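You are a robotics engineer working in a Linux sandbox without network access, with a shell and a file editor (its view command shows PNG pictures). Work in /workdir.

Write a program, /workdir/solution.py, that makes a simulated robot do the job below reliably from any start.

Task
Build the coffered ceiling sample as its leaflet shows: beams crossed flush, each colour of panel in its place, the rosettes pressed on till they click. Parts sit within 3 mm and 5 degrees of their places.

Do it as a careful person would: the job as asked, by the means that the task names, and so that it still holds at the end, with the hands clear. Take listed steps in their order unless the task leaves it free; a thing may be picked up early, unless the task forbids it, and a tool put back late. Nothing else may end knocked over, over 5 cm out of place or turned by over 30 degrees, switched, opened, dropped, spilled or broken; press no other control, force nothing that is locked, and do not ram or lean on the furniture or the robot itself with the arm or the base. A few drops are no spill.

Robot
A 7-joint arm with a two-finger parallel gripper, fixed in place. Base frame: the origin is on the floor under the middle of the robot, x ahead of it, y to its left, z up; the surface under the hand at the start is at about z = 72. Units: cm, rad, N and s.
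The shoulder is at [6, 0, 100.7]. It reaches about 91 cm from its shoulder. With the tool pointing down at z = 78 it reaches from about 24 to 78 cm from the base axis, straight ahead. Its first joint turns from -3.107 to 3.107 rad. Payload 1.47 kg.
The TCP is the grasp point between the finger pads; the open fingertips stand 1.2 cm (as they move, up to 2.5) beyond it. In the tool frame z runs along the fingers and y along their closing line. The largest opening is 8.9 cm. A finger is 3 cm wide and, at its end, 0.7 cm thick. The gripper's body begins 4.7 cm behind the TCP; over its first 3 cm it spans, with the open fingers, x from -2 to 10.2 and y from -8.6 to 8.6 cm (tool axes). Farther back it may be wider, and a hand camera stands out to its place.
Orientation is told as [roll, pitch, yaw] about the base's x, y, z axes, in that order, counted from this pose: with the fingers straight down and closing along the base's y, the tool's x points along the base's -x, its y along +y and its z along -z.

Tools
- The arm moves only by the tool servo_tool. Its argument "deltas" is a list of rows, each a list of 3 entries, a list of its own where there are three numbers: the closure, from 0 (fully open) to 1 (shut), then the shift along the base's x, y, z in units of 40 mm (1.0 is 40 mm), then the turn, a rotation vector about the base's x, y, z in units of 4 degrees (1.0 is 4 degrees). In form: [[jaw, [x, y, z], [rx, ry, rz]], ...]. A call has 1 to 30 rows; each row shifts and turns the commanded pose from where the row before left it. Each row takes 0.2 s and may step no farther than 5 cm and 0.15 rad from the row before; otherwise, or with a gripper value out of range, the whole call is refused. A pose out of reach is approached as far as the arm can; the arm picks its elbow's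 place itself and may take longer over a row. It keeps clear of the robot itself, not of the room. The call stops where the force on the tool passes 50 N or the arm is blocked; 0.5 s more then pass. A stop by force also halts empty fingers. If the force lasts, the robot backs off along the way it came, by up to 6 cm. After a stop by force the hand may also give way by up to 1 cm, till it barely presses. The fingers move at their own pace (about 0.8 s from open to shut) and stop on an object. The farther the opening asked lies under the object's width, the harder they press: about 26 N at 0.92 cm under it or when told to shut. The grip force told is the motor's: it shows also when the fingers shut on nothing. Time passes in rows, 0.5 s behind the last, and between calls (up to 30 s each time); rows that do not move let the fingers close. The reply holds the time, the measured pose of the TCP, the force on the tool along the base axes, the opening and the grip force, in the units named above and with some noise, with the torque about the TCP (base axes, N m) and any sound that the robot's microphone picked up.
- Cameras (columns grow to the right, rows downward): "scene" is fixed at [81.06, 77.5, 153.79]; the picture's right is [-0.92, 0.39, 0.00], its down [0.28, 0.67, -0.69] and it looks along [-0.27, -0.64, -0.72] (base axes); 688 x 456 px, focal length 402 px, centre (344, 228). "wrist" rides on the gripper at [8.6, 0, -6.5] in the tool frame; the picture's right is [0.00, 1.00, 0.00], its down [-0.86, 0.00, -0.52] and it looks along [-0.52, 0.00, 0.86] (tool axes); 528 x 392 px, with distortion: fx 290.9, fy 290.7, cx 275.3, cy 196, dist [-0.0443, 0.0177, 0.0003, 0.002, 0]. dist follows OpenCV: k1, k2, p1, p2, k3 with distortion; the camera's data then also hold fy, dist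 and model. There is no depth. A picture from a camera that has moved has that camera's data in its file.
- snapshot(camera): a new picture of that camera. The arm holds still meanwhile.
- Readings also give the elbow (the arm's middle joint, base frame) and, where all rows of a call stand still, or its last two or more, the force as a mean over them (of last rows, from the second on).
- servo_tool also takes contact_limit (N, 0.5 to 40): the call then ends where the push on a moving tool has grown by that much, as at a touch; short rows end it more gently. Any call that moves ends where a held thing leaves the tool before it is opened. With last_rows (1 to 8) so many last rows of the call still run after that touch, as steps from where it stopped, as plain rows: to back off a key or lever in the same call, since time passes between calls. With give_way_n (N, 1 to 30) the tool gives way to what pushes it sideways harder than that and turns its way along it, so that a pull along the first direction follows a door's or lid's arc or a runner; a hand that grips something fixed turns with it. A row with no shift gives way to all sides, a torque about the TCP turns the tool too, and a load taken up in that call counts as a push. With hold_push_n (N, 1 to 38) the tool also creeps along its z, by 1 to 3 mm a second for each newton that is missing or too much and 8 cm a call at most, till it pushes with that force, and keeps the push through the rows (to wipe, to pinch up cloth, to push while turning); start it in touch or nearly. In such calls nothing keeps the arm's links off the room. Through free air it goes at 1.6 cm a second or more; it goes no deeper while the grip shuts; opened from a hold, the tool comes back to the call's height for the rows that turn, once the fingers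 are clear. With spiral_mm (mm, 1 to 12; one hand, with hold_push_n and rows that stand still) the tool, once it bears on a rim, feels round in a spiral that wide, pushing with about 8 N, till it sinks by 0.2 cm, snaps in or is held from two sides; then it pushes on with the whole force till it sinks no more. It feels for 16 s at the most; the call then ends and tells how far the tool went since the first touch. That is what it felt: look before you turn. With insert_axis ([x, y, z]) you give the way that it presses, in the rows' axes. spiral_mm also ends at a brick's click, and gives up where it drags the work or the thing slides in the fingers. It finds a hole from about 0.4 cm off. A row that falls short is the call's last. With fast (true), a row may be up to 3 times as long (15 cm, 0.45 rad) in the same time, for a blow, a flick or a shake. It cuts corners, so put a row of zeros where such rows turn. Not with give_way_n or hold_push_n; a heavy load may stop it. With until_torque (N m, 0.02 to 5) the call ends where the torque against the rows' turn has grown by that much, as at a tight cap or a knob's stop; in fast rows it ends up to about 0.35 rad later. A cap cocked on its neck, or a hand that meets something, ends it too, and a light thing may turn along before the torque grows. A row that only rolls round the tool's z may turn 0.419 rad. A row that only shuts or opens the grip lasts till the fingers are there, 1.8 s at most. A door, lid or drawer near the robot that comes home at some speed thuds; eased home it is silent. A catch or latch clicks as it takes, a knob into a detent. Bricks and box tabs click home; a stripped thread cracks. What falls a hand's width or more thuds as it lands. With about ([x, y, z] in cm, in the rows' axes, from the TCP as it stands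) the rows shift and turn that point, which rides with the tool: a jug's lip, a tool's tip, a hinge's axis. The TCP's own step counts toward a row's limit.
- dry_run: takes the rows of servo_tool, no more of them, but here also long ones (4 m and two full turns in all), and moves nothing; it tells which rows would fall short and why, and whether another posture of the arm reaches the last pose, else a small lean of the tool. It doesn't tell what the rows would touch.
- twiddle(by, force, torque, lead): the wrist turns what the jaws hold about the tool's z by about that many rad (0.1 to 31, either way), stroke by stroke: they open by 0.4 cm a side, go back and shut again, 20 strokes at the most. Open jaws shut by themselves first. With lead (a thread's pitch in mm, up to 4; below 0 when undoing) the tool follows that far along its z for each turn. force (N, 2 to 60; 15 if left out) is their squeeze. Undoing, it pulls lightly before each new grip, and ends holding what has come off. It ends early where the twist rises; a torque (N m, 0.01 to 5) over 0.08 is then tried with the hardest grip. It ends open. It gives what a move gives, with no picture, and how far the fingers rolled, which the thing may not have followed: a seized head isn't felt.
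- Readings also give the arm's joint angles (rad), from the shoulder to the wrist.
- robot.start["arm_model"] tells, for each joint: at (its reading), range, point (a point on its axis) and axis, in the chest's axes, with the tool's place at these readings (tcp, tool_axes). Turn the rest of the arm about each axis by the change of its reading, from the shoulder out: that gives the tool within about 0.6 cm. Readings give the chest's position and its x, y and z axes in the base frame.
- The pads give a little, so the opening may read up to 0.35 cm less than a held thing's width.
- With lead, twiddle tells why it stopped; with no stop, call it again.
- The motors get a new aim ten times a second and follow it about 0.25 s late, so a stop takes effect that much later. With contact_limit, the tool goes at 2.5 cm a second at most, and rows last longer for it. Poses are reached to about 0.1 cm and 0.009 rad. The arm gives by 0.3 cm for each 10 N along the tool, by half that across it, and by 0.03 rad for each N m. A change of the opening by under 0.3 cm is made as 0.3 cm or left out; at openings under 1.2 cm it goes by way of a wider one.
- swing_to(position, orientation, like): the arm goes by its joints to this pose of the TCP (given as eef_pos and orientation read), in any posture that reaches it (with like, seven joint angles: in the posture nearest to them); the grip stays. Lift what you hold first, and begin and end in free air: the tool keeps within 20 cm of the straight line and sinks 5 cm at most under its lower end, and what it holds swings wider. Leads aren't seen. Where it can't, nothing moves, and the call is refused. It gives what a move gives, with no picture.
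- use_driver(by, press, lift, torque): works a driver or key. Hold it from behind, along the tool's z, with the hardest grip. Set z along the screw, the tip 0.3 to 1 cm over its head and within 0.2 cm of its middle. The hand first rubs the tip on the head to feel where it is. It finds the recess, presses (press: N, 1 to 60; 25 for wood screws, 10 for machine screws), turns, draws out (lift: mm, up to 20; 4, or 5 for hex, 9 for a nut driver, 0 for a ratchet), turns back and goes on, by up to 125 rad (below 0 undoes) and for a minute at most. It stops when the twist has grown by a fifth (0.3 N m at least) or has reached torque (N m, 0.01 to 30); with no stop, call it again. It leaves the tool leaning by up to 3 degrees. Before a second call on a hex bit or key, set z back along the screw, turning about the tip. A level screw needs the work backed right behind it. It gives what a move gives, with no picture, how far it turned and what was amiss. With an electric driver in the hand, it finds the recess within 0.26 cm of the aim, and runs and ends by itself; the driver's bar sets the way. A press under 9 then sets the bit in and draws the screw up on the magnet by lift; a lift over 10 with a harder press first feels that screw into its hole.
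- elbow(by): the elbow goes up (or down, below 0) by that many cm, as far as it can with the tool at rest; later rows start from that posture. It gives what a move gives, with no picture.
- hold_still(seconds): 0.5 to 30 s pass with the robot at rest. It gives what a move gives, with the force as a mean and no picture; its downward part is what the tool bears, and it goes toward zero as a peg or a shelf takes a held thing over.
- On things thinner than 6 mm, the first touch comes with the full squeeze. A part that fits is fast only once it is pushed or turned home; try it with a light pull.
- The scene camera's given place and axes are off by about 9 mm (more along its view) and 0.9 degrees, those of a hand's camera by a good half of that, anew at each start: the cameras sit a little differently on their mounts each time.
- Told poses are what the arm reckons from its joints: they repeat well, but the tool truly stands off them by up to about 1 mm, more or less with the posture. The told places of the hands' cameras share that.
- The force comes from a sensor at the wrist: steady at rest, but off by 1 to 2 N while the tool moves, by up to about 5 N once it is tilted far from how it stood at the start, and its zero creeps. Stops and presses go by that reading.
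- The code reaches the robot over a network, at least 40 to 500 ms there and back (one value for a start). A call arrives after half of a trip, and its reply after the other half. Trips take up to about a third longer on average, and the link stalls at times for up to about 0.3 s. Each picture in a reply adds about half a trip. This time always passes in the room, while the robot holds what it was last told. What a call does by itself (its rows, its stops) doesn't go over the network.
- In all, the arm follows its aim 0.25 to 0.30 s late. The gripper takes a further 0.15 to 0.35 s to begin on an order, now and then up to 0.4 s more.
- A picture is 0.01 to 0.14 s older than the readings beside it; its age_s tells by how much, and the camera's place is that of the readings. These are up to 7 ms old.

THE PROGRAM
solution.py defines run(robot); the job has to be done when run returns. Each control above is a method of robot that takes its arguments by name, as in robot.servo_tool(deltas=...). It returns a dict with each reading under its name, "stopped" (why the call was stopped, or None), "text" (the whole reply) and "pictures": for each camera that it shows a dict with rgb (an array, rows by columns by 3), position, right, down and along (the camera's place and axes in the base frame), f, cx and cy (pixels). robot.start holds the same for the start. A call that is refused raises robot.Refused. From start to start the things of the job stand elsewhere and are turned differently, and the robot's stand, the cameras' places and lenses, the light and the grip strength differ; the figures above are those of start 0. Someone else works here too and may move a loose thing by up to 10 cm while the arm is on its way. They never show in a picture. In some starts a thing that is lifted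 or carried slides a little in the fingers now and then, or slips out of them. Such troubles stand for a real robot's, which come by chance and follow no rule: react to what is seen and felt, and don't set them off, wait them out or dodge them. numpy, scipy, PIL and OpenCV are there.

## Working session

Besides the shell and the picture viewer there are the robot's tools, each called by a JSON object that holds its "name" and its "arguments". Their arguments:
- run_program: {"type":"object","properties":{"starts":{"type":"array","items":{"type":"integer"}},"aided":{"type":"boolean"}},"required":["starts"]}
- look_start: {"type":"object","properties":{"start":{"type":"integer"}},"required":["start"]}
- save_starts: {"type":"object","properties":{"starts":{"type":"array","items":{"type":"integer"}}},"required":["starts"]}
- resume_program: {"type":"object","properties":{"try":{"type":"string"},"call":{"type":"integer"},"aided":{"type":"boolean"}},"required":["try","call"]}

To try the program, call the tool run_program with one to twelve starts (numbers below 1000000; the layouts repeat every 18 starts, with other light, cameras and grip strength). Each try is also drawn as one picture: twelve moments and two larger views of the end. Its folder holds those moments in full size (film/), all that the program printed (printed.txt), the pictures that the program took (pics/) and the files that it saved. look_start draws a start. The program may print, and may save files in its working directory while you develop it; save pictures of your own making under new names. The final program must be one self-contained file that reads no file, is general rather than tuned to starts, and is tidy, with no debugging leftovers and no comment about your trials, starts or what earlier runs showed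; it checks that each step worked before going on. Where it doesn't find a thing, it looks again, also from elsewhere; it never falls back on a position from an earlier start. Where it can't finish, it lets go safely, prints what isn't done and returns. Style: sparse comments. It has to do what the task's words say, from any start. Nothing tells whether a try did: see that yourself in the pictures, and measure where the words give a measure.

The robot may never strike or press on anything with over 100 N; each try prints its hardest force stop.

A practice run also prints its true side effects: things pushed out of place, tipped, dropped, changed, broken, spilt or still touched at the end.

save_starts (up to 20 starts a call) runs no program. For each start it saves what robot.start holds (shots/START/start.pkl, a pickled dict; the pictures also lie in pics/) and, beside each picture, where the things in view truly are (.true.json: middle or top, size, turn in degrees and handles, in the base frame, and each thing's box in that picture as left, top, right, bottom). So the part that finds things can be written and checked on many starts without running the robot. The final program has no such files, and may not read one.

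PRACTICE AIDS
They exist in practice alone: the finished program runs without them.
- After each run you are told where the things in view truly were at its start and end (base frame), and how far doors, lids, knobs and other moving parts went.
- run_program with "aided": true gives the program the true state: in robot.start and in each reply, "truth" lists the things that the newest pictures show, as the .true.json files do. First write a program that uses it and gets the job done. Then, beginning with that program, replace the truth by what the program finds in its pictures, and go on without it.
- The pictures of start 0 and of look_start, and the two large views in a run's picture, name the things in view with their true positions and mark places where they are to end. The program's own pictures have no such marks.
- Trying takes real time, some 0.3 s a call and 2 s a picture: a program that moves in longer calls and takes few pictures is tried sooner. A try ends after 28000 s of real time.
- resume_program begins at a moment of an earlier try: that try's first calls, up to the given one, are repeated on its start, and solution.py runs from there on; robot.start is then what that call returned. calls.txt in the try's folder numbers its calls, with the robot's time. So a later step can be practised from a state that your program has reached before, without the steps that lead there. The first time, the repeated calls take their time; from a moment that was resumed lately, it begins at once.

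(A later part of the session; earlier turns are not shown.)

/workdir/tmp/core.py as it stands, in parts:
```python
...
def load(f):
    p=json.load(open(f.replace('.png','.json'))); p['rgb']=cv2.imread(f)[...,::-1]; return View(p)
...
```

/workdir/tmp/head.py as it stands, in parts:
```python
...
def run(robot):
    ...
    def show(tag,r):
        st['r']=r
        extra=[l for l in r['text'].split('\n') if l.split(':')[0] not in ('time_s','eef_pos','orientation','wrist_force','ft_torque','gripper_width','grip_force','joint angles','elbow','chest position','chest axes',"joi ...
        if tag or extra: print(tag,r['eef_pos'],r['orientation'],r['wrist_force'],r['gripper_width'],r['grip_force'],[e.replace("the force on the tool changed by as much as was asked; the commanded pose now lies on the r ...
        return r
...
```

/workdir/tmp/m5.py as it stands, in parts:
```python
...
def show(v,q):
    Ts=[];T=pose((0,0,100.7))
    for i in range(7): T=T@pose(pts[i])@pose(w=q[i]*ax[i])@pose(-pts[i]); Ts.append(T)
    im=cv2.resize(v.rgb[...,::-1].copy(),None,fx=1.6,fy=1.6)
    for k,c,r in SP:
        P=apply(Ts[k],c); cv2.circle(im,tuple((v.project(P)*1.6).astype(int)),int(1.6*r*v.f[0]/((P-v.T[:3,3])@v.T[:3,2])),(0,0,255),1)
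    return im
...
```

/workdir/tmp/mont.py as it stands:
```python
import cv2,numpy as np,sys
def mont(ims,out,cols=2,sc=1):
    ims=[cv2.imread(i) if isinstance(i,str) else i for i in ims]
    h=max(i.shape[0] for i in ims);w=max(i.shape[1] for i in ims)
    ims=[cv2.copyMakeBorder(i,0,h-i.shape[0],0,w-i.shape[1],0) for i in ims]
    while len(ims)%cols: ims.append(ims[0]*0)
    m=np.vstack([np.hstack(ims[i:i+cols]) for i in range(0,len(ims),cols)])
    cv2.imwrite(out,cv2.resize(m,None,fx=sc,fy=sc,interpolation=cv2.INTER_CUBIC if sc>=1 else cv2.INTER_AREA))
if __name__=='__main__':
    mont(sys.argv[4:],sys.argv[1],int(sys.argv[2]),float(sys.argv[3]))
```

View /workdir/tmp/a.png

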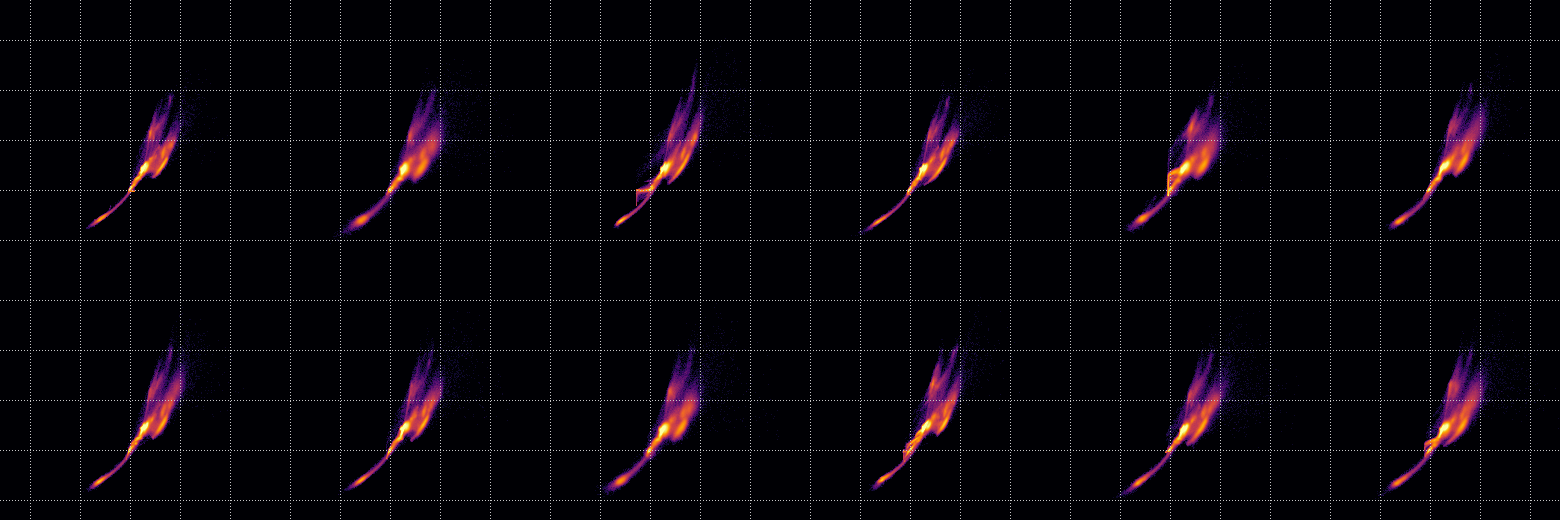

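View /workdir/tmp/b.png

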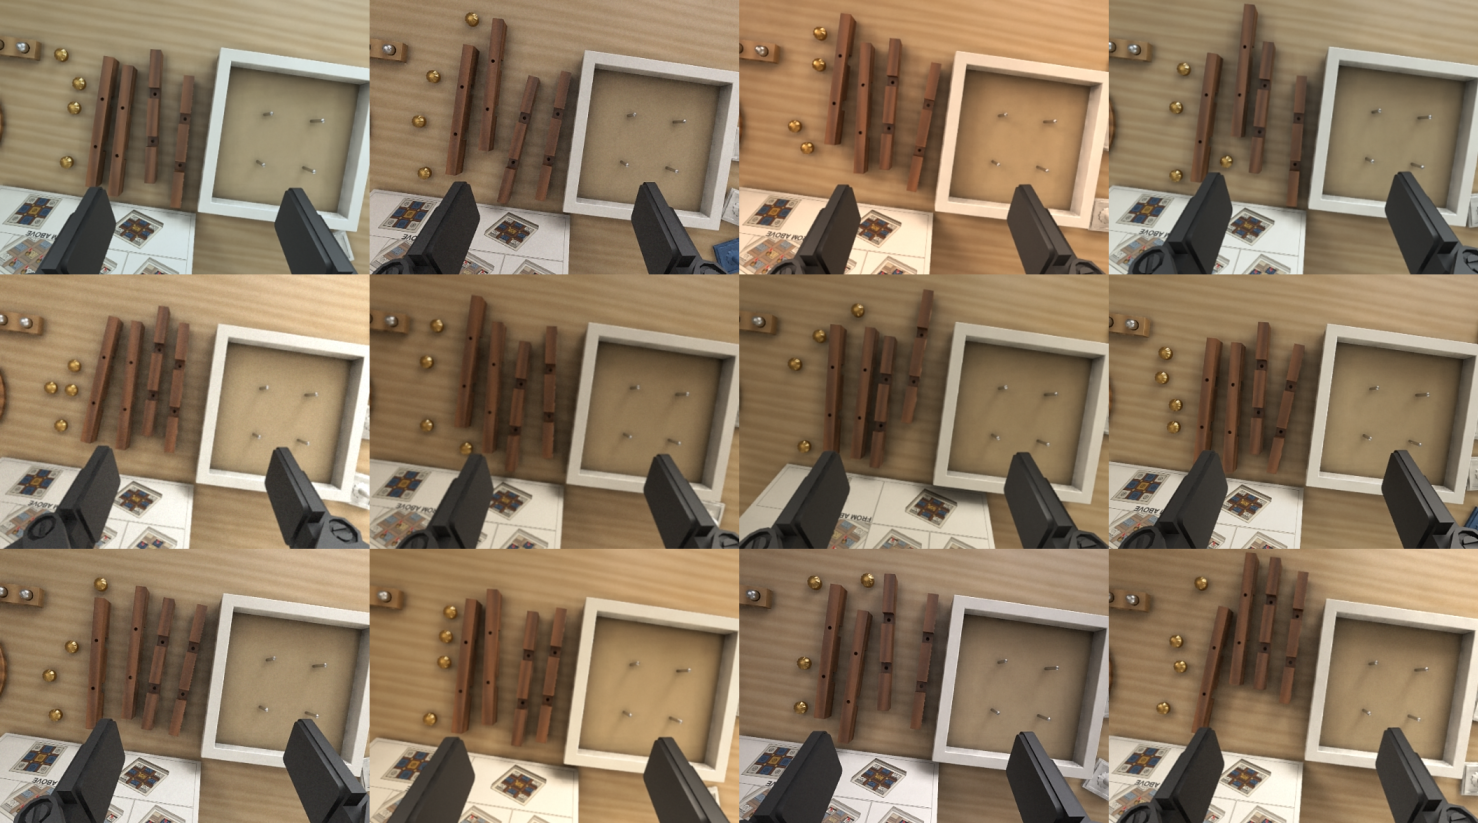

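```bash
mkdir -p /workdir/src; cd /workdir/src; cat > a_geom.py <<'E'
"""Builds the coffered ceiling sample: lower beams, upper beams, panels, rosettes.

Lengths are in cm. A pose is a 4 x 4 matrix, in the base frame unless said otherwise.
"""
import itertools
from functools import lru_cache

import cv2
import numpy as np
from numpy.linalg import inv, norm
from scipy.optimize import least_squares
from scipy.spatial import ConvexHull, cKDTree
from scipy.spatial.transform import Rotation

X, Y, Z = np.eye(3)
DEG = np.pi / 180


# ---------------------------------------------------------------- geometry

def pose(shift=(0, 0, 0), turn=(0, 0, 0)):
    T = np.eye(4)
    T[:3, :3] = cv2.Rodrigues(np.array(turn, float))[0]
    T[:3, 3] = shift
    return T


def from_axes(x, y, z, origin):
    return np.vstack([np.c_[x, y, z, origin], [0, 0, 0, 1]])


def apply(T, points):
    return np.asarray(points) @ T[:3, :3].T + T[:3, 3]


def moved(T, shift=(0, 0, 0), turn=(0, 0, 0)):
    """T turned about its own origin and shifted, both in the outer axes."""
    out = pose(turn=turn) @ T
    out[:3, 3] = T[:3, 3] + shift
    return out


def between(A, B):
    """The shift and turn that take pose A to pose B."""
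    return B[:3, 3] - A[:3, 3], Rotation.from_matrix(B[:3, :3] @ A[:3, :3].T).as_rotvec()


def unit(v):
    return v / np.maximum(norm(v, axis=-1, keepdims=True), 1e-9)


def dot(a, b):
    return (a * b).sum(-1)


def angle(a, b):
    return np.arccos(np.clip(dot(unit(a), unit(b)), -1, 1))


def box(xs, ys, zs):
    return list(itertools.product(xs, ys, zs))


def lathe(profile, x=0.0, y=0.0, sides=20):
    turns = np.arange(sides) * 2 * np.pi / sides
    return [(x + r * np.cos(a), y + r * np.sin(a), z) for r, z in profile for a in turns]


def square_ring(inner, outer, zs):
    bars = [(inner, outer), (-outer, -inner)]
    return [box(b, (-outer, outer), zs) for b in bars] + [box((-outer, outer), b, zs) for b in bars]


class Shape:
    """A union of convex pieces, with sample points along its edges and over its skin."""

    def __init__(self, pieces, holes=(), spacing=0.5):
        hulls = [ConvexHull(np.array(p, float)) for p in pieces]
        self.planes = [np.unique(h.equations.round(5) + 0.0, axis=0) for h in hulls]
        self.corners = np.vstack([h.points for h in hulls])
        self.low, self.high = self.corners.min(0), self.corners.max(0)
        self.middle = (self.low + self.high) / 2
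        self.edges = np.concatenate([self._edges(h) for h in hulls] + [self._hole(*h) for h in holes])
        self.sharp = np.abs(dot(self.edges[:, 2], self.edges[:, 3]) - 0.8) > 0.1999
        skin = np.concatenate([self._skin(h, spacing) for h in hulls])
        skin = skin[self.distance(skin[:, 0] + 0.03 * skin[:, 1]) > 0.01]
        skin = skin[np.unique((skin[:, 0] / spacing).round(), axis=0, return_index=True)[1]]
        self.skin = np.vstack([skin[:, 0], self.corners])
        core = skin[:, 0] - 0.2 * skin[:, 1]
        self.core = np.random.default_rng(0).permutation(core[self.distance(core) < -0.1])

    def _edges(self, hull):
        """Rows of point, direction and the normals of the two faces that meet there."""
        rows = []
        for i, k in np.argwhere(hull.neighbors > np.arange(len(hull.neighbors))[:, None]):
            n1, n2 = hull.equations[[i, hull.neighbors[i, k]], :3]
            if n1 @ n2 < 0.9998:
                a, b = hull.points[np.delete(hull.simplices[i], k)]
                count = max(1, int(min(6 * norm(b - a) ** 0.5, 5 * norm(b - a))))
                rows += [(a + (b - a) * (t + 0.5) / count, unit(b - a), n1, n2) for t in range(count)]
        rows = np.array(rows)
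        for own, other in ((2, 3), (3, 2)):
            n, m = rows[:, own], rows[:, other]
            inward = unit(n * dot(n, m)[:, None] - m)
            rows = rows[self.distance(rows[:, 0] + 0.02 * n + 0.04 * inward) > 0.01]
        return rows

    @staticmethod
    def _hole(centre, normal, radius):
        turns = np.arange(16) * np.pi / 8
        out = np.c_[np.cos(turns), np.sin(turns), 0 * turns]
        return np.array([(centre + radius * o, np.cross(Z, o), normal, normal) for o in out])

    @staticmethod
    def _skin(hull, spacing):
        out = []
        for (a, b, c), plane in zip(hull.points[hull.simplices], hull.equations):
            n = int(max(norm(a - b), norm(b - c), norm(c - a)) / spacing) + 1
            i, j = np.triu_indices(n + 1)
            points = a + np.outer(i, b - a) / n + np.outer(j - i, c - a) / n
            out.append(np.stack([points, np.broadcast_to(plane[:3], points.shape)], 1))
        return np.concatenate(out)

    def distance(self, points):
        """Signed distance; too small rather than too large beyond an edge."""
        return np.min([(points @ p[:, :3].T + p[:, 3]).max(-1) for p in self.planes], axis=0)

    def cast(self, eye, rays, grow=0.0):
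        """How many ray lengths each ray goes before it enters the shape."""
        rays = np.where(np.abs(rays) < 1e-9, 1e-9, rays)
        a, b = (self.low - grow - eye) / rays, (self.high + grow - eye) / rays
        near = np.flatnonzero(np.minimum(a, b).max(1) < np.maximum(a, b).min(1))
        out = np.full(len(rays), np.inf)
        for planes in self.planes if len(near) else ():
            rate = planes[:, :3] @ rays[near].T + 1e-12
            t = (grow - planes[:, :3] @ eye - planes[:, 3])[:, None] / rate
            enter = np.where(rate < 0, t, -np.inf).max(0)
            leave = np.where(rate > 0, t, np.inf).min(0)
            out[near] = np.minimum(out[near], np.where((enter < leave) & (enter > 0), enter, np.inf))
        return out


class Thing:
    def __init__(self, shape, colour, where):
        self.shape, self.colour, self.pose = shape, colour, where

    def at(self, where):
        return Thing(self.shape, self.colour, where)

    @property
    def middle(self):
        return apply(self.pose, self.shape.middle)

    def distance(self, points, limit=3.0):
        """Distance of each point; only a lower bound where it is beyond the limit."""
        local = apply(inv(self.pose), points)
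        out = np.maximum(self.shape.low - local, local - self.shape.high).max(-1)
        near = out < limit
        if near.any():
            out[near] = self.shape.distance(local[near])
        return out


def first_hit(things, eye, rays, grow=0.0):
    """For each ray, how far it goes and the colour of the thing that it meets."""
    reach, colour = np.full(len(rays), np.inf), np.full(len(rays), "", "U5")
    for thing in things:
        back = inv(thing.pose)
        t = thing.shape.cast(apply(back, eye), rays @ back[:3, :3].T, grow)
        colour[t < reach] = thing.colour
        reach = np.minimum(reach, t)
    return reach, colour


# ---------------------------------------------------------------- the kit and the hand

PIN = 4.6
PIN_TOP = 3.7
FLOOR = 2.0
RIM = 3.0
CROSSINGS = list(itertools.product((-PIN, PIN), repeat=2))

FRAME = Shape(square_ring(12.82, 14.98, (0.12, RIM - 0.07)), spacing=1.0)
BOARD = Shape([box((-15, 15), (-15, 15), (-FLOOR, 0))]
              + [lathe([(0.3, 0), (0.3, PIN_TOP)], x, y, 8) for x, y in CROSSINGS], spacing=3.0)
BEAM = Shape([box((-12.7, 12.7), (-1, 1), (-1.5, 0))]
             + [box(xs, (-1, 1), (0, 1.5)) for xs in ((-12.7, -5.65), (-3.55, 3.55), (5.65, 12.7))],
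             holes=[(np.array([x, 0, z]), n, 0.34) for x in (-PIN, PIN) for z, n in ((0, Z), (-1.5, -Z))])
PANEL = Shape([box((-3.5, 3.5), (-3.5, 3.5), (0, 0.5)), lathe([(0.8, 0.5), (0.8, 2.9), (0.3, 3.6)])]
              + square_ring(2.6, 3.1, (0.5, 0.8)))
ROSETTE = Shape([lathe([(1.2, 0), (1.22, 0.9), (0.8, 1.35), (0.2, 1.6)])], spacing=0.3)
LEAFLET = Shape([box((0, -0.4), (-21.2, 21.2), (0,)) + box((-14.7, -15.1), (-21.2, 21.2), (26.5,)),
                 box((-18, 0), (-21.2, 21.2), (0, 0.3))], spacing=1.0)


def fingertip(width):
    """How far the fingertips stand beyond the TCP at this opening."""
    return np.interp(width, [0, 1.8, 2.7, 3.6, 4.5, 6.2, 7.5, 8.9], [2.42, 2.5, 2.48, 2.43, 2.35, 2.05, 1.7, 1.2])


@lru_cache(None)
def _hand_shapes(width):
    y, tip = width / 2, fingertip(width)
    finger = [box((-1.55, 1.55), (y, y + 0.75), (tip - 4.4, tip)),
              box((-1.0, 1.0), (y + 0.3, y + 1.45), (tip - 6, tip - 1.5))]
    knuckle = box((-1.6, 1.6), (y, y + 1.7), (tip - 4.1,)) + box((-1.6, 1.6), (y - 0.2, y + 4.3), (tip - 6.5, -7))
    body = [box((-2.9, 2.9), (-5.3, 5.3), (-15, -5.5)), box((-5.3, -2.9), (-2.3, 2.3), (-13.2, -7.8)),
            lathe([(4.6, -29), (4.6, -14)], sides=10)]
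    camera = [box((7, 10.8), (-1.8, 1.8), (-10, -5.2)), box((2.9, 9), (-1, 1), (-12.5, -8.5))]

    def pair(pieces):
        return [np.array(p) * (1, side, 1) for p in pieces for side in (1, -1)]

    return (Shape(pair(finger), spacing=0.4), Shape(pair([knuckle]) + body + camera, spacing=1.2),
            Shape(pair(finger + [knuckle]), spacing=3.0))


def hand_shapes(width):
    """The fingers, the rest of the hand, and the part of it that the wrist camera sees."""
    return _hand_shapes(round(float(width), 1))


E
cat > b_view.py <<'E'
# ---------------------------------------------------------------- pictures

TABLE_TINT = np.array([0.118, 0.2])
FREE = np.array([3, 3, 3, 0.5, 0.5, 0.5])
FLAT = np.array([3, 3, 0.05, 0.002, 0.002, 0.5])


def tint_of(rgb):
    """Redness and yellowness, which shading hardly changes."""
    log = np.log(cv2.GaussianBlur(np.float32(rgb), (0, 0), 0.9) + 2)
    return np.stack([log[..., 0] - log[..., 1], log[..., 1] - log[..., 2]], -1)


class View:
    """A wrist picture: where it was taken from, and how well each pixel fits each colour."""

    def __init__(self, picture, mount, cast, hand):
        self.told = from_axes(*(picture[k] for k in ("right", "down", "along", "position")))
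        self.pose = self.told @ mount
        self.hand = hand
        self.focal = np.array([picture["f"], picture.get("fy", picture["f"])])
        self.centre = np.array([picture["cx"], picture["cy"]]) - 0.5
        self.dist = np.array(picture.get("dist", np.zeros(5)), float)
        self.rgb = np.asarray(picture["rgb"])
        self.size = np.array(self.rgb.shape[1::-1])
        self.image = 16 * np.sqrt(cv2.GaussianBlur(np.float32(self.rgb), (0, 0), 0.6) + 40)
        self.cast = cast
        self._masks = {}

    @property
    def eye(self):
        return self.pose[:3, 3]

    def mask(self, colour):
        if not self._masks:
            red, yellow = np.moveaxis(tint_of(self.rgb) - np.float32(self.cast), -1, 0)
            ruddy = red - 0.4 * yellow
            margins = {"brown": np.minimum((ruddy - 0.115) / 0.1, (red - 0.1) / 0.1),
                       "gold": np.minimum((yellow - 0.42) / 0.2, (0.125 - ruddy) / 0.1),
                       "white": (0.115 - np.hypot(red, yellow)) / 0.15,
                       "blue": (-0.2 - red - yellow) / 0.4}
            self._masks = {k: np.clip(m + 0.5, 0, 1) for k, m in margins.items()}
        return self._masks[colour]

    def project(self, points, camera=None):
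        camera = self.pose if camera is None else camera
        local = (points - camera[:3, 3]) @ camera[:3, :3]
        x, y = (np.clip(local[..., k] / np.maximum(local[..., 2], 1e-3), -2, 2) for k in (0, 1))
        k1, k2, p1, p2, k3 = self.dist
        r = x * x + y * y
        scale = 1 + r * (k1 + r * (k2 + r * k3)) + 2 * (p1 * y + p2 * x)
        return np.stack([x * scale + p2 * r, y * scale + p1 * r], -1) * self.focal + self.centre

    def rays(self, pixels):
        flat = cv2.undistortPoints(((pixels - self.centre) / self.focal)[:, None], np.eye(3), self.dist)[:, 0]
        return np.c_[flat, np.ones(len(flat))] @ self.pose[:3, :3].T

    def within(self, pixels, margin=4):
        return ((pixels > margin) & (pixels < self.size - 1 - margin)).all(-1)

    def sees(self, points, things):
        rays = points - self.eye
        return (self.within(self.project(points)) & (first_hit([self.hand], self.eye, rays, 0.12)[0] > 1)
                & (first_hit(things, self.eye, rays, -0.02)[0] > 1))


def pixel_values(image, pixels):
    u, v = np.moveaxis(np.rint(pixels).astype(int), -1, 0)
    return image[np.clip(v, 0, image.shape[0] - 1), np.clip(u, 0, image.shape[1] - 1)]


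class Outline:
    """The edge points of a thing that a view should show."""

    def __init__(self, view, thing, others):
        self.view, self.colour = view, thing.colour
        point, along, n1, n2 = np.moveaxis(thing.shape.edges, 1, 0)
        to_eye = unit(apply(inv(thing.pose), view.eye) - point)
        front1, front2 = dot(n1, to_eye) > 0, dot(n2, to_eye) > 0
        keep = np.flatnonzero((front1 != front2) | (front1 & thing.shape.sharp))
        keep = keep[view.sees(apply(thing.pose, point[keep]), [thing] + others)]
        out = unit(np.cross(along, to_eye))[keep]
        self.out = out * np.where(dot(out, (n1 + n2)[keep]) < 0, -1, 1)[:, None]
        self.point, self.along = point[keep], along[keep]
        beside = apply(thing.pose, self.point + 0.08 * self.out) - view.eye
        self.rim = (front1 != front2)[keep] & (first_hit([thing] + others, view.eye, beside)[1] != thing.colour)

    def match(self, where, reach, by_colour):
        """Points, their picture normals, the edge pixel found for each, and how clear that is."""
        view = self.view
        use = self.rim if by_colour else np.ones(len(self.point), bool)
        point = self.point[use]
        if not len(point):
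            return point, np.zeros((0, 2)), np.zeros((0, 2)), np.zeros(0)
        pixel = view.project(apply(where, point))
        along, out = (view.project(apply(where, point + 0.01 * d[use])) - pixel for d in (self.along, self.out))
        normal = unit(along[:, ::-1] * (1, -1))
        normal *= np.where(dot(normal, out) < 0, -1, 1)[:, None]
        steps = np.arange(-reach - 1, reach + 1.01, 0.5)
        grid = np.float32(pixel[:, None] + normal[:, None] * steps[:, None])
        image = view.mask(self.colour) if by_colour else view.image
        profile = cv2.remap(image, grid[..., 0], grid[..., 1], cv2.INTER_CUBIC, borderMode=cv2.BORDER_REPLICATE)
        change = profile[:, :-2] - profile[:, 2:]
        slope = (change - 0.06) / 0.15 if by_colour else (norm(change, axis=2) - 1.5) / 5
        left, mid, right = slope[:, :-2], slope[:, 1:-1], slope[:, 2:]
        peaks = mid * ((mid >= left) & (mid >= right))
        best = np.arange(len(point)), (peaks * np.exp(-0.7 * (steps[2:-2] / reach) ** 2)).argmax(1)
        curve = np.minimum(left[best] - 2 * mid[best] + right[best], -1e-6)
        offset = steps[2:-2][best[1]] + np.clip(0.25 * (left[best] - right[best]) / curve, -0.5, 0.5)
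        return point, normal, pixel + normal * offset[:, None], np.clip(peaks[best], 0, 1)


def refine(thing, views, others, slack, axes=np.eye(3), reach=6, prior=None):
    """Fits the thing to the pictures; slack is how far it may shift and turn in the given axes."""
    where = thing.pose
    prior = where if prior is None else prior
    stiff = np.kron(np.eye(2), axes.T) / slack[:, None]
    stages = [(True, (reach, reach)), (True, (reach / 2, 3))] if reach > 3 else []
    for by_colour, reaches in stages + [(False, (min(reach, 2.5), 2, 1.5, 1.5))]:
        outlines = [Outline(view, thing.at(where), others) for view in views]
        for span in reaches:
            matches = [(o.view, *o.match(where, span, by_colour)) for o in outlines]
            for scale in (span / 2, span / 4):
                rows, misses = [stiff], [-stiff @ np.concatenate(between(prior, where))]
                for view, point, normal, found, clear in matches:
                    P = apply(where, point)
                    pixel = view.project(P)
                    miss = dot(found - pixel, normal)
                    rate = dot(view.project(P + 0.01 * np.eye(3)[:, None]) - pixel, normal).T / 0.01
                    weight = np.sqrt(clear / (1 + (miss / scale) ** 2) * 25 / max(len(P), 100)) / 0.3
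                    rows.append(np.c_[rate, np.cross(P - where[:3, 3], rate)] * weight[:, None])
                    misses.append(miss * weight)
                step = np.linalg.lstsq(np.vstack(rows), np.concatenate(misses), rcond=None)[0]
                where = moved(where, step[:3], step[3:])
    return thing.at(where)


def colour_share(thing, view, others):
    """How much of the thing the view should show, and how much of that has the thing's colour."""
    points = apply(thing.pose, thing.shape.core[:200])
    seen = view.sees(points, others)
    if not seen.any():
        return 0.0, 0.0
    return seen.mean(), (pixel_values(view.mask(thing.colour), view.project(points[seen])) > 0.4).mean()


def agreement(thing, views, others):
    """From 0 to 1: how well the pictures bear out the thing's edges and colour."""
    edges, shares = [np.zeros(4)], []
    for view in views:
        point, _, found, clear = Outline(view, thing, others).match(thing.pose, 3, False)
        points = apply(thing.pose, point)
        allowed = 0.7 + 0.025 * view.focal[0] / norm(points - view.eye, axis=1)
        edges.append(np.sqrt(clear) * np.exp(-0.5 * (norm(found - view.project(points), axis=1) / allowed) ** 2))
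        shares.append(colour_share(thing, view, others))
    seen, right = np.transpose(shares)
    return np.concatenate(edges).mean() * (seen @ right) / max(seen.sum(), 1e-6)


class Evidence:
    """Where the pictures show a colour that the known things don't account for."""

    def __init__(self, views, colour, known):
        self.maps = []
        for view in views:
            shown = view.mask(colour)[::2, ::2]
            v, u = np.indices(shown.shape)
            rays = view.rays(2.0 * np.c_[u.ravel(), v.ravel()])
            depth = first_hit(known, view.eye, rays)[0]
            depth[first_hit([view.hand], view.eye, rays, 0.25)[0] < np.inf] = 0
            same = first_hit([k for k in known if k.colour == colour], view.eye, rays, 0.25)[0] < np.inf
            score = 2.5 * shown.ravel() - 1.5
            score[same] = np.minimum(score[same], 0.1)
            score[depth == 0] = 0
            self.maps.append((view, rays, score.reshape(shown.shape), depth.reshape(shown.shape)))

    def score(self, points):
        total = count = 0
        for view, _, score, depth in self.maps:
            pixel = view.project(points)
            seen = view.within(pixel, 0) & ((points - view.eye) @ view.pose[:3, 2] < pixel_values(depth, pixel / 2))
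            total = total + seen * pixel_values(score, pixel / 2)
            count = count + seen
        return total / (count + 0.5)

    def seeds(self, low, high, rng):
        """Points between two heights that show the colour from all sides, the best first."""
        points = []
        for view, rays, score, _ in self.maps:
            solid = np.flatnonzero(cv2.erode(np.uint8(score > 0.4), np.ones((2, 2))).ravel() & (rays[:, 2] < -0.2))
            picked = rays[rng.choice(solid, min(6000, 8 * len(solid)))]
            points.append(view.eye + picked * ((rng.uniform(low, high, len(picked)) - view.eye[2]) / picked[:, 2])[:, None])
        points = np.vstack(points)
        score = self.score(points)
        return points[np.argsort(-score)[:(score > 0.45).sum()]]

    def search(self, shape, poses, flat, rng, keep=8):
        """Improves the best of these poses by random steps; flat ones stay level."""
        core = shape.core[:70]
        size = norm(shape.high - shape.low) / 2

        def rate(T):
            return self.score(core @ np.swapaxes(T[..., :3, :3], -1, -2) + T[..., None, :3, 3]).mean(-1)

        poses = poses[np.argsort(-rate(poses))[:keep]]
        for spread in np.geomspace(0.25 + size / 10, 0.1, 6 if flat else 10):
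            steps = rng.normal(size=(len(poses), 30, 6)) * spread * ((1, 1, 0, 0, 0, 1) if flat else 1)
            steps[:, 0] = 0
            trial = np.repeat(poses[:, None], 30, 1)
            turns = Rotation.from_rotvec(steps[..., 3:].reshape(-1, 3) / size).as_matrix()
            trial[..., :3, :3] = turns.reshape(-1, 30, 3, 3) @ trial[..., :3, :3]
            trial[..., :3, 3] += steps[..., :3]
            rates = rate(trial)
            poses = trial[np.arange(len(poses)), rates.argmax(1)]
        order = np.argsort(-rates.max(1))
        return poses[order], rates.max(1)[order]


def find_fixture(shape, views, known, base, rng):
    """Finds a large white thing that stands level with its origin at this height."""
    evidence = Evidence(views, "white", known)
    seeds = evidence.seeds(base, base + shape.high[2], rng)
    seeds = seeds[norm(seeds[:, :2], axis=1) < 85]
    if not len(seeds):
        return None, 0.0
    poses = []
    for seed, point in zip(rng.choice(seeds, 6000), rng.choice(shape.core, 6000)):
        T = pose(turn=Z * rng.uniform(-np.pi, np.pi))
        poses.append(moved(T, [*(seed - apply(T, point))[:2], base]))
    poses, _ = evidence.search(shape, np.array(poses), True, rng, keep=30)
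    slack = FLAT * (1, 1, 8, 1, 1, 1)
    fits = [refine(Thing(shape, "white", T), views, known, slack, reach=16) for T in poses[:6]]
    scores = [evidence.score(apply(f.pose, shape.core[:600])).mean() for f in fits]
    return fits[np.argmax(scores)], max(scores)


def calibrate(frame, views):
    """Finds how the camera sits on its mount, and the frame's pose, from views of the frame."""
    def unpack(x):
        return pose(x[:3], x[3:6]), moved(frame.pose, x[6:9], x[9] * Z)

    def misses(x):
        mount, where = unpack(x)
        return np.concatenate([dot(view.project(apply(where, point), view.told @ mount) - found, normal) * clear
                               for view, point, normal, found, clear in matches] + [x[:3], 60 * x[3:6]])

    x = np.zeros(10)
    for reach in (24, 16, 8, 4, 2.5, 2, 2):
        mount, where = unpack(x)
        matches = []
        for view in views:
            view.pose = view.told @ mount
            outline = Outline(view, frame.at(where), [])
            match = outline.match(where, reach, reach > 3)
            matches.append((view, *(m if reach > 3 else m[outline.rim] for m in match)))
        x = least_squares(misses, x, loss="soft_l1", f_scale=reach / 8).x
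    mount, where = unpack(x)
    for view in views:
        view.pose = view.told @ mount
    return mount, frame.at(where)


E
cat > ../tmp/off.py <<'E'
import sys,json,glob,time,pickle,os
for f in sorted(glob.glob('/workdir/src/[a-m]_*.py')): exec(compile(open(f).read(),f,'exec'))
from mont import mont
np.set_printoptions(precision=3,suppress=True,linewidth=170)
NCAM=from_axes((0,1,0),(-.8562,0,-.5167),(-.5167,0,.8562),(8.615,0,-6.468))
def pic(f):
    p=json.load(open(f.replace('.png','.json'))); p['rgb']=cv2.imread(f)[...,::-1]; return p
def mk(p,mount,cast,w=8.9):
    v=View(p,mount,cast,None); v.hand=Thing(hand_shapes(w)[2],'hand',v.told@inv(NCAM)); return v
def overlay(v,things,sc=2,crop=None):
    im=cv2.resize(v.rgb[...,::-1].copy(),None,fx=sc,fy=sc,interpolation=cv2.INTER_CUBIC)
    for t in things:
        o=Outline(v,t,[k for k in things if k is not t])
        for u,r in zip(v.project(apply(t.pose,o.point)),o.rim):
            x,y=((u+.5)*sc-1).round().astype(int); im[y:y+2,x:x+2]=(0,255,0) if r else (255,0,255)
    if crop is not None:
        c=np.clip(v.project(things[0].middle),crop,v.size-crop); x,y=((c-crop)*sc).astype(int); im=im[y:y+int(2*crop*sc),x:x+int(2*crop*sc)]
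    return im
E
cat > ../tmp/t1.py <<'E'
from off import *
out=[];res={}
for s in [0,1,3,4,7,8,10,11,12,15,16,17]:
    ps=[pic(f) for f in sorted(glob.glob(f'../runs/006_start{s}/pics/*wrist.png'))[1:]]
    t0=time.time(); rng=np.random.default_rng(0)
    cast=np.median(np.concatenate([tint_of(p['rgb'])[:200].reshape(-1,2) for p in ps[:5]]),0)-TABLE_TINT
    vs=[mk(p,np.eye(4),cast) for p in ps]
    fr,sc=find_fixture(FRAME,vs[:5],[],74,rng); t1=time.time()
    M,fr=calibrate(fr,vs[1:10]); t2=time.time()
    for v in vs: v.pose=v.told@M
    lf,sc2=find_fixture(LEAFLET,vs[:10],[fr],fr.pose[2,3]-2,rng)
    print(s,round(sc,2),np.r_[between(np.eye(4),M)],np.r_[between(np.eye(4),fr.pose)][[0,1,2,5]],round(agreement(fr,vs[1:10],[]),2),'leaf',np.r_[between(np.eye(4),lf.pose)][[0,1,2,5]],round(sc2,2),np.diff([t0,t1,t2,time.time()]).round(1))
    res[s]=(M,cast,fr.pose,lf.pose)
    if s in(1,7,10):
        v=vs[11]; out+=[overlay(vs[1],[fr,lf],1),(np.dstack([vs[3].mask(c) for c in('blue','white','gold')])*255).astype('u1'),(np.dstack([v.mask(c) for c in('brown','white','gold')])*255).astype('u1')]
pickle.dump(res,open('cal.pkl','wb')); mont(out,'a.png',3)
E
cd ../tmp; python3 t1.py
```

```text
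0 0.78 [-0.049 -0.263  0.286 -0.004 -0.006 -0.003] [57.948  5.035 74.023  3.141] 0.86 leaf [32.438 40.824 72.059 -3.046] 0.45 [1.3 0.3 1.8]
1 0.76 [ 0.331 -0.073 -0.327  0.004  0.004 -0.003] [58.048  5.054 74.034 -3.142] 0.89 leaf [31.211 38.81  72.51  -3.022] 0.44 [1.  0.3 1.6]
3 0.58 [-0.166 -0.424 -0.617 -0.     0.004  0.002] [58.08   5.054 73.942  1.572] 0.85 leaf [32.366 40.83  72.207 -3.048] 0.33 [0.9 0.3 1.4]
4 0.77 [-0.312  0.392 -0.3   -0.    -0.006  0.006] [58.078  5.027 74.031 -3.14 ] 0.85 leaf [31.813 40.984 72.031 -3.074] 0.53 [0.9 0.3 1.5]
7 0.74 [ 0.077  0.292 -0.905  0.001 -0.005 -0.007] [58.038  5.032 73.988  1.571] 0.85 leaf [32.091 40.831 72.426 -3.049] 0.49 [1.1 0.4 1.8]
8 0.81 [-0.35  -0.065 -0.446 -0.006  0.003 -0.003] [57.965  5.    74.082 -0.001] 0.8 leaf [32.422 40.637 72.245 -3.016] 0.44 [1.1 0.3 1.8]
10 0.82 [ 0.302  0.177 -0.067  0.003 -0.001 -0.003] [58.001  5.006 74.079  1.571] 0.87 leaf [32.91  29.901 72.607  3.11 ] 0.62 [1.1 0.3 1.8]
11 0.75 [-0.058  0.298 -0.131  0.009 -0.008  0.004] [57.989  5.096 73.916 -3.141] 0.81 leaf [32.266 40.965 71.89  -3.056] 0.46 [1.1 0.3 1.8]
12 0.71 [-0.499  0.837  0.146  0.003 -0.011 -0.   ] [57.948  5.01  74.037  0.002] 0.83 leaf [31.597 40.783 72.079  3.127] 0.5 [1.1 0.3 1.8]
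15 0.63 [ 0.109 -0.107  0.912  0.005  0.006  0.   ] [58.01   4.951 74.011 -1.571] 0.85 leaf [37.569 34.693 72.447  3.101] 0.34 [1.  0.3 1.8]
16 0.71 [ 0.372  0.047  0.699  0.005  0.004 -0.002] [58.072  5.097 73.993  0.001] 0.83 leaf [34.608 39.464 71.5    2.887] 0.45 [1.  0.3 1.7]
17 0.79 [ 0.105  0.066 -0.292  0.005 -0.003  0.003] [58.094  5.082 73.944 -3.142] 0.84 leaf [32.669 40.955 71.9   -3.053] 0.37 [1.1 0.3 1.8]
```

View /workdir/tmp/a.png

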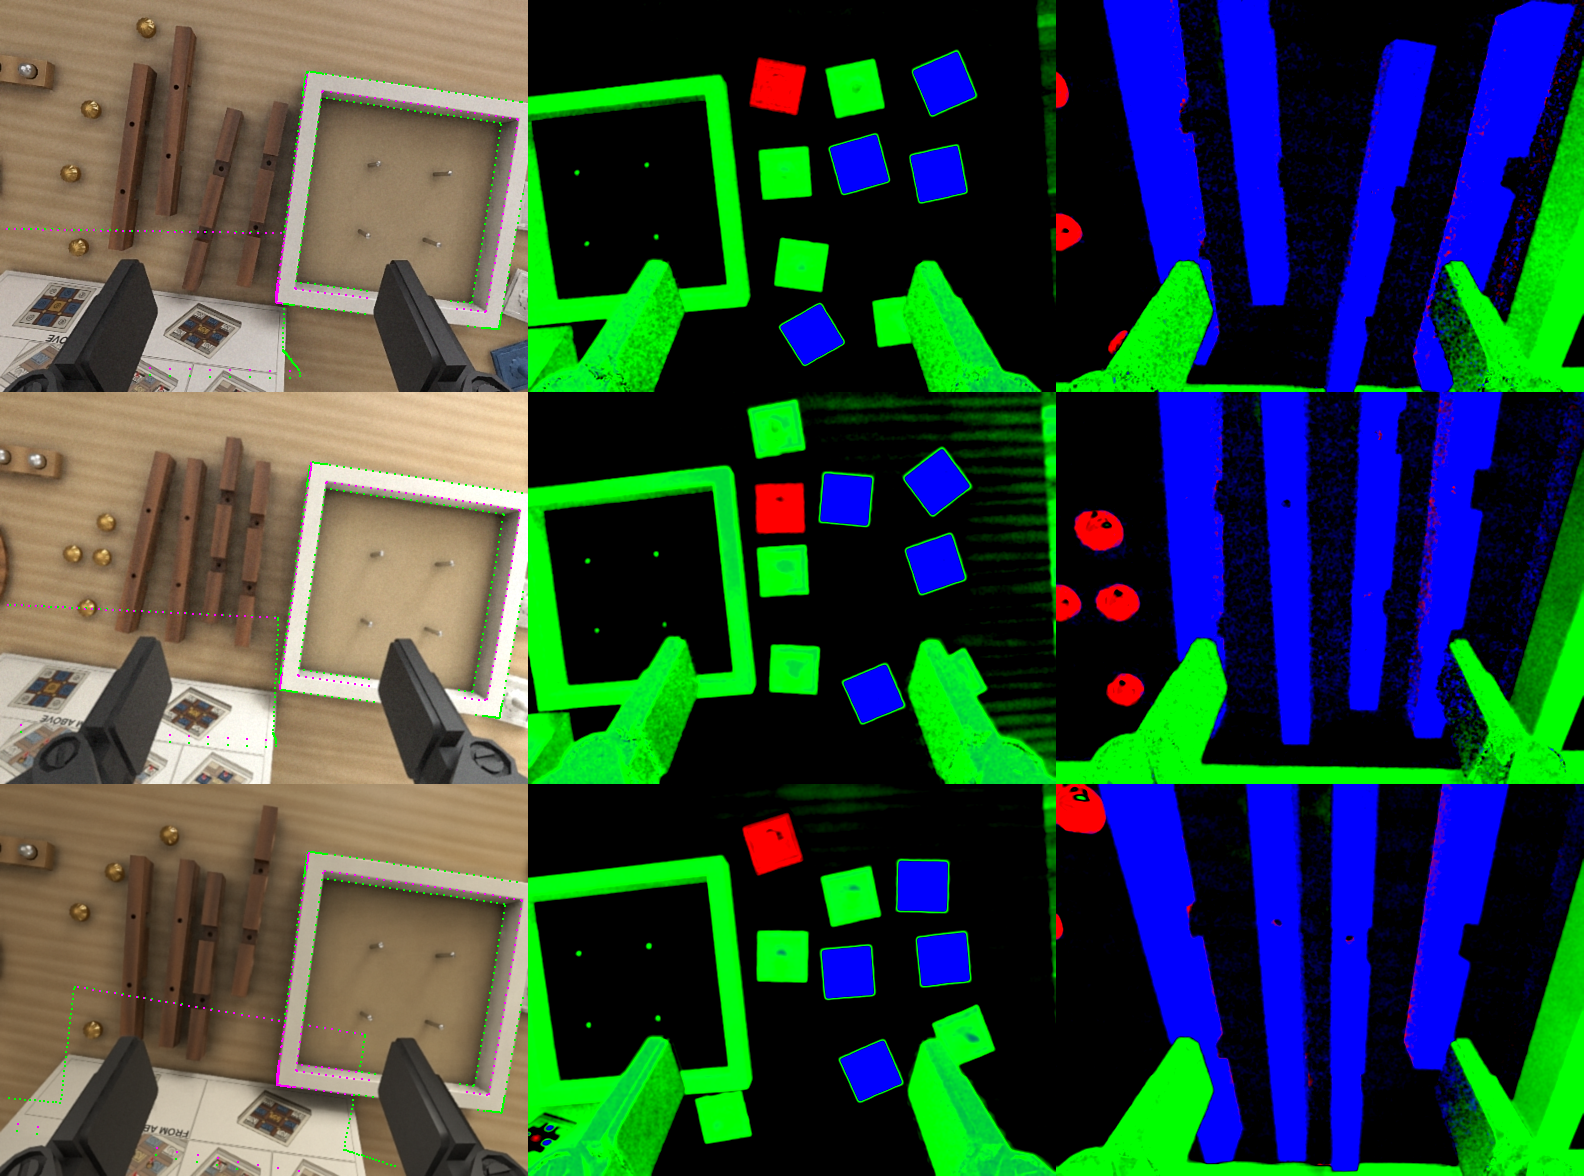

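```bash
cd /workdir/src; python3 - <<'E'
s=open('a_geom.py').read()
s=s.replace('''LEAFLET = Shape([box((0, -0.4), (-21.2, 21.2), (0,)) + box((-14.7, -15.1), (-21.2, 21.2), (26.5,)),
                 box((-18, 0), (-21.2, 21.2), (0, 0.3))], spacing=1.0)''','''LEAFLET = Shape([box((0, -0.5), (-21.2, 21.2), (0,)) + box((-14.7, -15.2), (-21.2, 21.2), (26.5,))], spacing=1.0)''')
open('a_geom.py','w').write(s)
s=open('b_view.py').read()
s=s.replace('''    fits = [refine(Thing(shape, "white", T), views, known, slack, reach=16) for T in poses[:6]]
    scores = [evidence.score(apply(f.pose, shape.core[:600])).mean() for f in fits]
''','''    fits = [refine(Thing(shape, "white", T), views, known, slack, reach=20) for T in poses[:12]]
    scores = [agreement(f, views, known) for f in fits]
''')
s=s.replace("slack = FLAT * (1, 1, 8, 1, 1, 1)","slack = FLAT * (1, 1, 4, 1, 1, 1)")
s+='''def level(T):
    """Whether one of the pose's axes stands upright."""
    return np.abs(T[2, :3]).max() > np.cos(4 * DEG)


def variants(shape, T, flat):
    """Poses that fill nearly the same space as T."""
    if shape is BEAM:
        return [T @ pose(turn=X * a * DEG) for a in range(0, 360, 180 if flat else 45)]
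    if shape is ROSETTE and not flat:
        turns = [0 * X, np.pi * X] + [a * s * np.pi / 2 for a in (X, Y) for s in (1, -1)]
        return [T @ pose(shape.middle, turn) @ pose(-shape.middle) for turn in turns]
    return [T]


def fit_at_seed(shape, colour, seed, evidence, views, known, table, flat, rng):
    count = 300 if flat else 2500
    if flat:
        turns = Rotation.from_rotvec(np.outer(rng.uniform(-np.pi, np.pi, count), Z))
    else:
        turns = Rotation.from_quat(rng.normal(size=(count, 4)))
    poses = np.tile(np.eye(4), (count, 1, 1))
    poses[:, :3, :3] = turns.as_matrix()
    poses[:, :3, 3] = seed - turns.apply(rng.choice(shape.core, count))
    if flat:
        poses[:, 2, 3] = table - shape.low[2]
    poses, rates = evidence.search(shape, poses, flat, rng, keep=8 if flat else 16)
    if rates[0] < 0.15:
        return Thing(shape, colour, poses[0]), 0.0
    views = sorted(views, key=lambda v: -colour_share(Thing(shape, colour, poses[0]), v, known)[0] / norm(v.eye - seed))[:4]
    fits = [refine(Thing(shape, colour, V), views, known, FLAT if flat else FREE)
            for T in poses[:2 if flat or shape is not PANEL else 12] for V in variants(shape, T, flat)]
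    scores = [agreement(f, views, known) * (evidence.score(apply(f.pose, shape.core[:200])).mean() > 0.15) for f in fits]
    return fits[np.argmax(scores)], max(scores)


def find_parts(shape, colour, wanted, views, known, table, flat, rng):
    """Finds parts of one kind that aren't known yet, lying flat on the table or anyhow."""
    evidence = Evidence(views, colour, known)
    seeds = evidence.seeds(table + 0.2, table + ((2.8 if shape is BEAM else 1.0) if flat else 9), rng)
    seeds = seeds[norm(seeds[:, :2], axis=1) < 98]
    found = []
    for _ in range(wanted + 6):
        if len(found) == wanted or not len(seeds):
            break
        part, score = fit_at_seed(shape, colour, seeds[0], evidence, views, known + found, table, flat, rng)
        DEBUG("   seed", colour, flat, seeds[0], len(seeds), round(score, 2))
        seeds = seeds[norm(seeds - seeds[0], axis=1) > 1.5]
        if score > 0.55:
            found.append(part)
            evidence.explain(part)
            seeds = seeds[evidence.score(seeds) > 0.45]
        seeds = seeds[part.distance(seeds) > (0.5 if score > 0.55 else 1.5)]
    return found


'''
s=s.replace('''            depth = first_hit(known, view.eye, rays)[0]
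            depth[first_hit([view.hand], view.eye, rays, 0.25)[0] < np.inf] = 0
            same = first_hit([k for k in known if k.colour == colour], view.eye, rays, 0.25)[0] < np.inf
            score = 2.5 * shown.ravel() - 1.5
            score[same] = np.minimum(score[same], 0.1)
            score[depth == 0] = 0
            self.maps.append((view, rays, score.reshape(shown.shape), depth.reshape(shown.shape)))
''','''            depth = np.where(first_hit([view.hand], view.eye, rays, 0.25)[0] < np.inf, 0, np.inf)
            self.maps.append((view, rays, np.where(depth.reshape(shown.shape), 2.5 * shown - 1.5, 0), depth.reshape(shown.shape)))
        self.colour = colour
        for thing in known:
            self.explain(thing)

    def explain(self, thing):
        for view, rays, score, depth in self.maps:
            np.minimum(depth, first_hit([thing], view.eye, rays)[0].reshape(depth.shape), out=depth)
            if thing.colour == self.colour:
                same = first_hit([thing], view.eye, rays, 0.25)[0].reshape(depth.shape) < np.inf
                score[same] = np.minimum(score[same], 0.1)
''')
open('b_view.py','w').write(s)
E
cd ../tmp; echo 'DEBUG=lambda *a: None' >> off.py; python3 t1.py | sed 's/.*leaf//'
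cat > t2.py <<'E'
from off import *
import off
cal=pickle.load(open('cal.pkl','rb')); allp={}
for s,(M,cast,F,L) in cal.items():
    log=[]; off.DEBUG=lambda *a: log.append(float(a[-1]))
    vs=[mk(pic(f),M,cast) for f in sorted(glob.glob(f'../runs/006_start{s}/pics/*wrist.png'))[1:]]
    known=[Thing(FRAME,'white',F),Thing(BOARD,'wood',F),Thing(LEAFLET,'white',L)]; rng=np.random.default_rng(0); t0=time.time()
    for sh,c,n in[(BEAM,'brown',4),(PANEL,'gold',1),(PANEL,'blue',4),(PANEL,'white',4),(ROSETTE,'gold',4)]:
        known+=find_parts(sh,c,n,vs[:5],known,F[2,3]-2,True,rng)
    print(s,len(known)-3,log,[int(k.pose[2,2].round()) for k in known if k.shape is BEAM],round(time.time()-t0))
    allp[s]=[({BEAM:'B',PANEL:'P',ROSETTE:'R'}[k.shape],k.colour,k.pose) for k in known[3:]]
pickle.dump(allp,open('parts.pkl','wb'))
E
python3 t2.py
```

```text
 [32.338 40.675 72.363 -3.014] 0.37 [1.4 0.3 2.3]
 [33.283 39.192 72.276  3.086] 0.3 [1.5 0.4 2.3]
 [31.309 46.376 71.906 -2.744] 0.33 [1.6 0.4 2.3]
 [32.754 41.184 72.272 -3.126] 0.28 [1.6 0.4 2.2]
 [32.944 41.007 72.44   3.109] 0.31 [1.7 0.4 2.3]
 [32.791 41.25  72.116 -3.133] 0.3 [1.8 0.4 2.4]
 [33.112 29.654 71.837  3.105] 0.21 [1.7 0.4 2.5]
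 [32.088 40.732 72.285 -3.026] 0.34 [1.6 0.4 2.3]
 [32.591 40.715 72.073  3.139] 0.33 [1.7 0.4 2.4]
 [26.862 46.535 71.627 -2.479] 0.36 [1.6 0.4 2.3]
 [33.17  53.098 72.038 -3.105] 0.27 [1.4 0.3 2.3]
 [32.385 40.833 72.494 -3.034] 0.41 [1.7 0.4 2.2]
0 16 [0.88, 0.79, 0.82, 0.86, 0.72, 0.76, 0.75, 0.73, 0.73, 0.7, 0.71, 0.28, 0.3, 0.25, 0.34, 0.28, 0.68, 0.26, 0.29, 0.56, 0.61, 0.63, 0.6] [1, -1, -1, 1] 8
1 17 [0.89, 0.88, 0.87, 0.9, 0.72, 0.75, 0.76, 0.68, 0.73, 0.7, 0.33, 0.73, 0.7, 0.69, 0.68, 0.7, 0.64, 0.68] [1, 1, -1, -1] 7
3 16 [0.86, 0.8, 0.84, 0.87, 0.7, 0.75, 0.7, 0.73, 0.7, 0.67, 0.66, 0.27, 0.62, 0.22, 0.6, 0.62, 0.51, 0.58, 0.59, 0.0, 0.0] [1, -1, -1, 1] 7
4 15 [0.87, 0.86, 0.83, 0.82, 0.67, 0.74, 0.68, 0.7, 0.7, 0.71, 0.23, 0.26, 0.7, 0.7, 0.28, 0.24, 0.24, 0.23, 0.0, 0.58, 0.62, 0.53, 0.59, 0.31, 0.0] [1, 1, -1, -1] 7
7 16 [0.81, 0.79, 0.82, 0.78, 0.65, 0.71, 0.69, 0.75, 0.7, 0.57, 0.6, 0.26, 0.35, 0.29, 0.58, 0.31, 0.26, 0.14, 0.45, 0.57, 0.6, 0.64, 0.58] [1, -1, 1, -1] 8
8 15 [0.77, 0.69, 0.78, 0.78, 0.68, 0.72, 0.69, 0.72, 0.67, 0.67, 0.69, 0.27, 0.23, 0.23, 0.25, 0.67, 0.66, 0.57, 0.53, 0.49, 0.6, 0.0, 0.0] [1, -1, 1, -1] 7
10 17 [0.78, 0.71, 0.81, 0.84, 0.69, 0.71, 0.76, 0.69, 0.73, 0.69, 0.73, 0.25, 0.24, 0.7, 0.28, 0.26, 0.68, 0.68, 0.62, 0.65, 0.68] [-1, -1, 1, 1] 8
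11 16 [0.79, 0.86, 0.88, 0.87, 0.67, 0.76, 0.69, 0.71, 0.77, 0.72, 0.74, 0.75, 0.72, 0.53, 0.56, 0.57, 0.55, 0.0, 0.0] [-1, -1, 1, 1] 7
12 16 [0.86, 0.87, 0.88, 0.86, 0.71, 0.75, 0.75, 0.74, 0.73, 0.73, 0.71, 0.75, 0.33, 0.35, 0.31, 0.78, 0.61, 0.59, 0.57, 0.55, 0.0, 0.44] [1, 1, -1, -1] 7
15 17 [0.76, 0.81, 0.81, 0.87, 0.69, 0.75, 0.74, 0.72, 0.69, 0.66, 0.7, 0.25, 0.6, 0.23, 0.28, 0.23, 0.55, 0.56, 0.61, 0.64, 0.58] [-1, 1, -1, 1] 7
16 17 [0.86, 0.83, 0.89, 0.9, 0.73, 0.75, 0.73, 0.68, 0.71, 0.7, 0.29, 0.7, 0.64, 0.27, 0.29, 0.73, 0.72, 0.61, 0.64, 0.58] [1, -1, 1, -1] 7
17 15 [0.76, 0.83, 0.83, 0.79, 0.67, 0.7, 0.72, 0.71, 0.72, 0.74, 0.72, 0.24, 0.3, 0.23, 0.31, 0.19, 0.66, 0.28, 0.75, 0.64, 0.5, 0.58, 0.48, 0.0, 0.0] [-1, 1, 1, -1] 7
```

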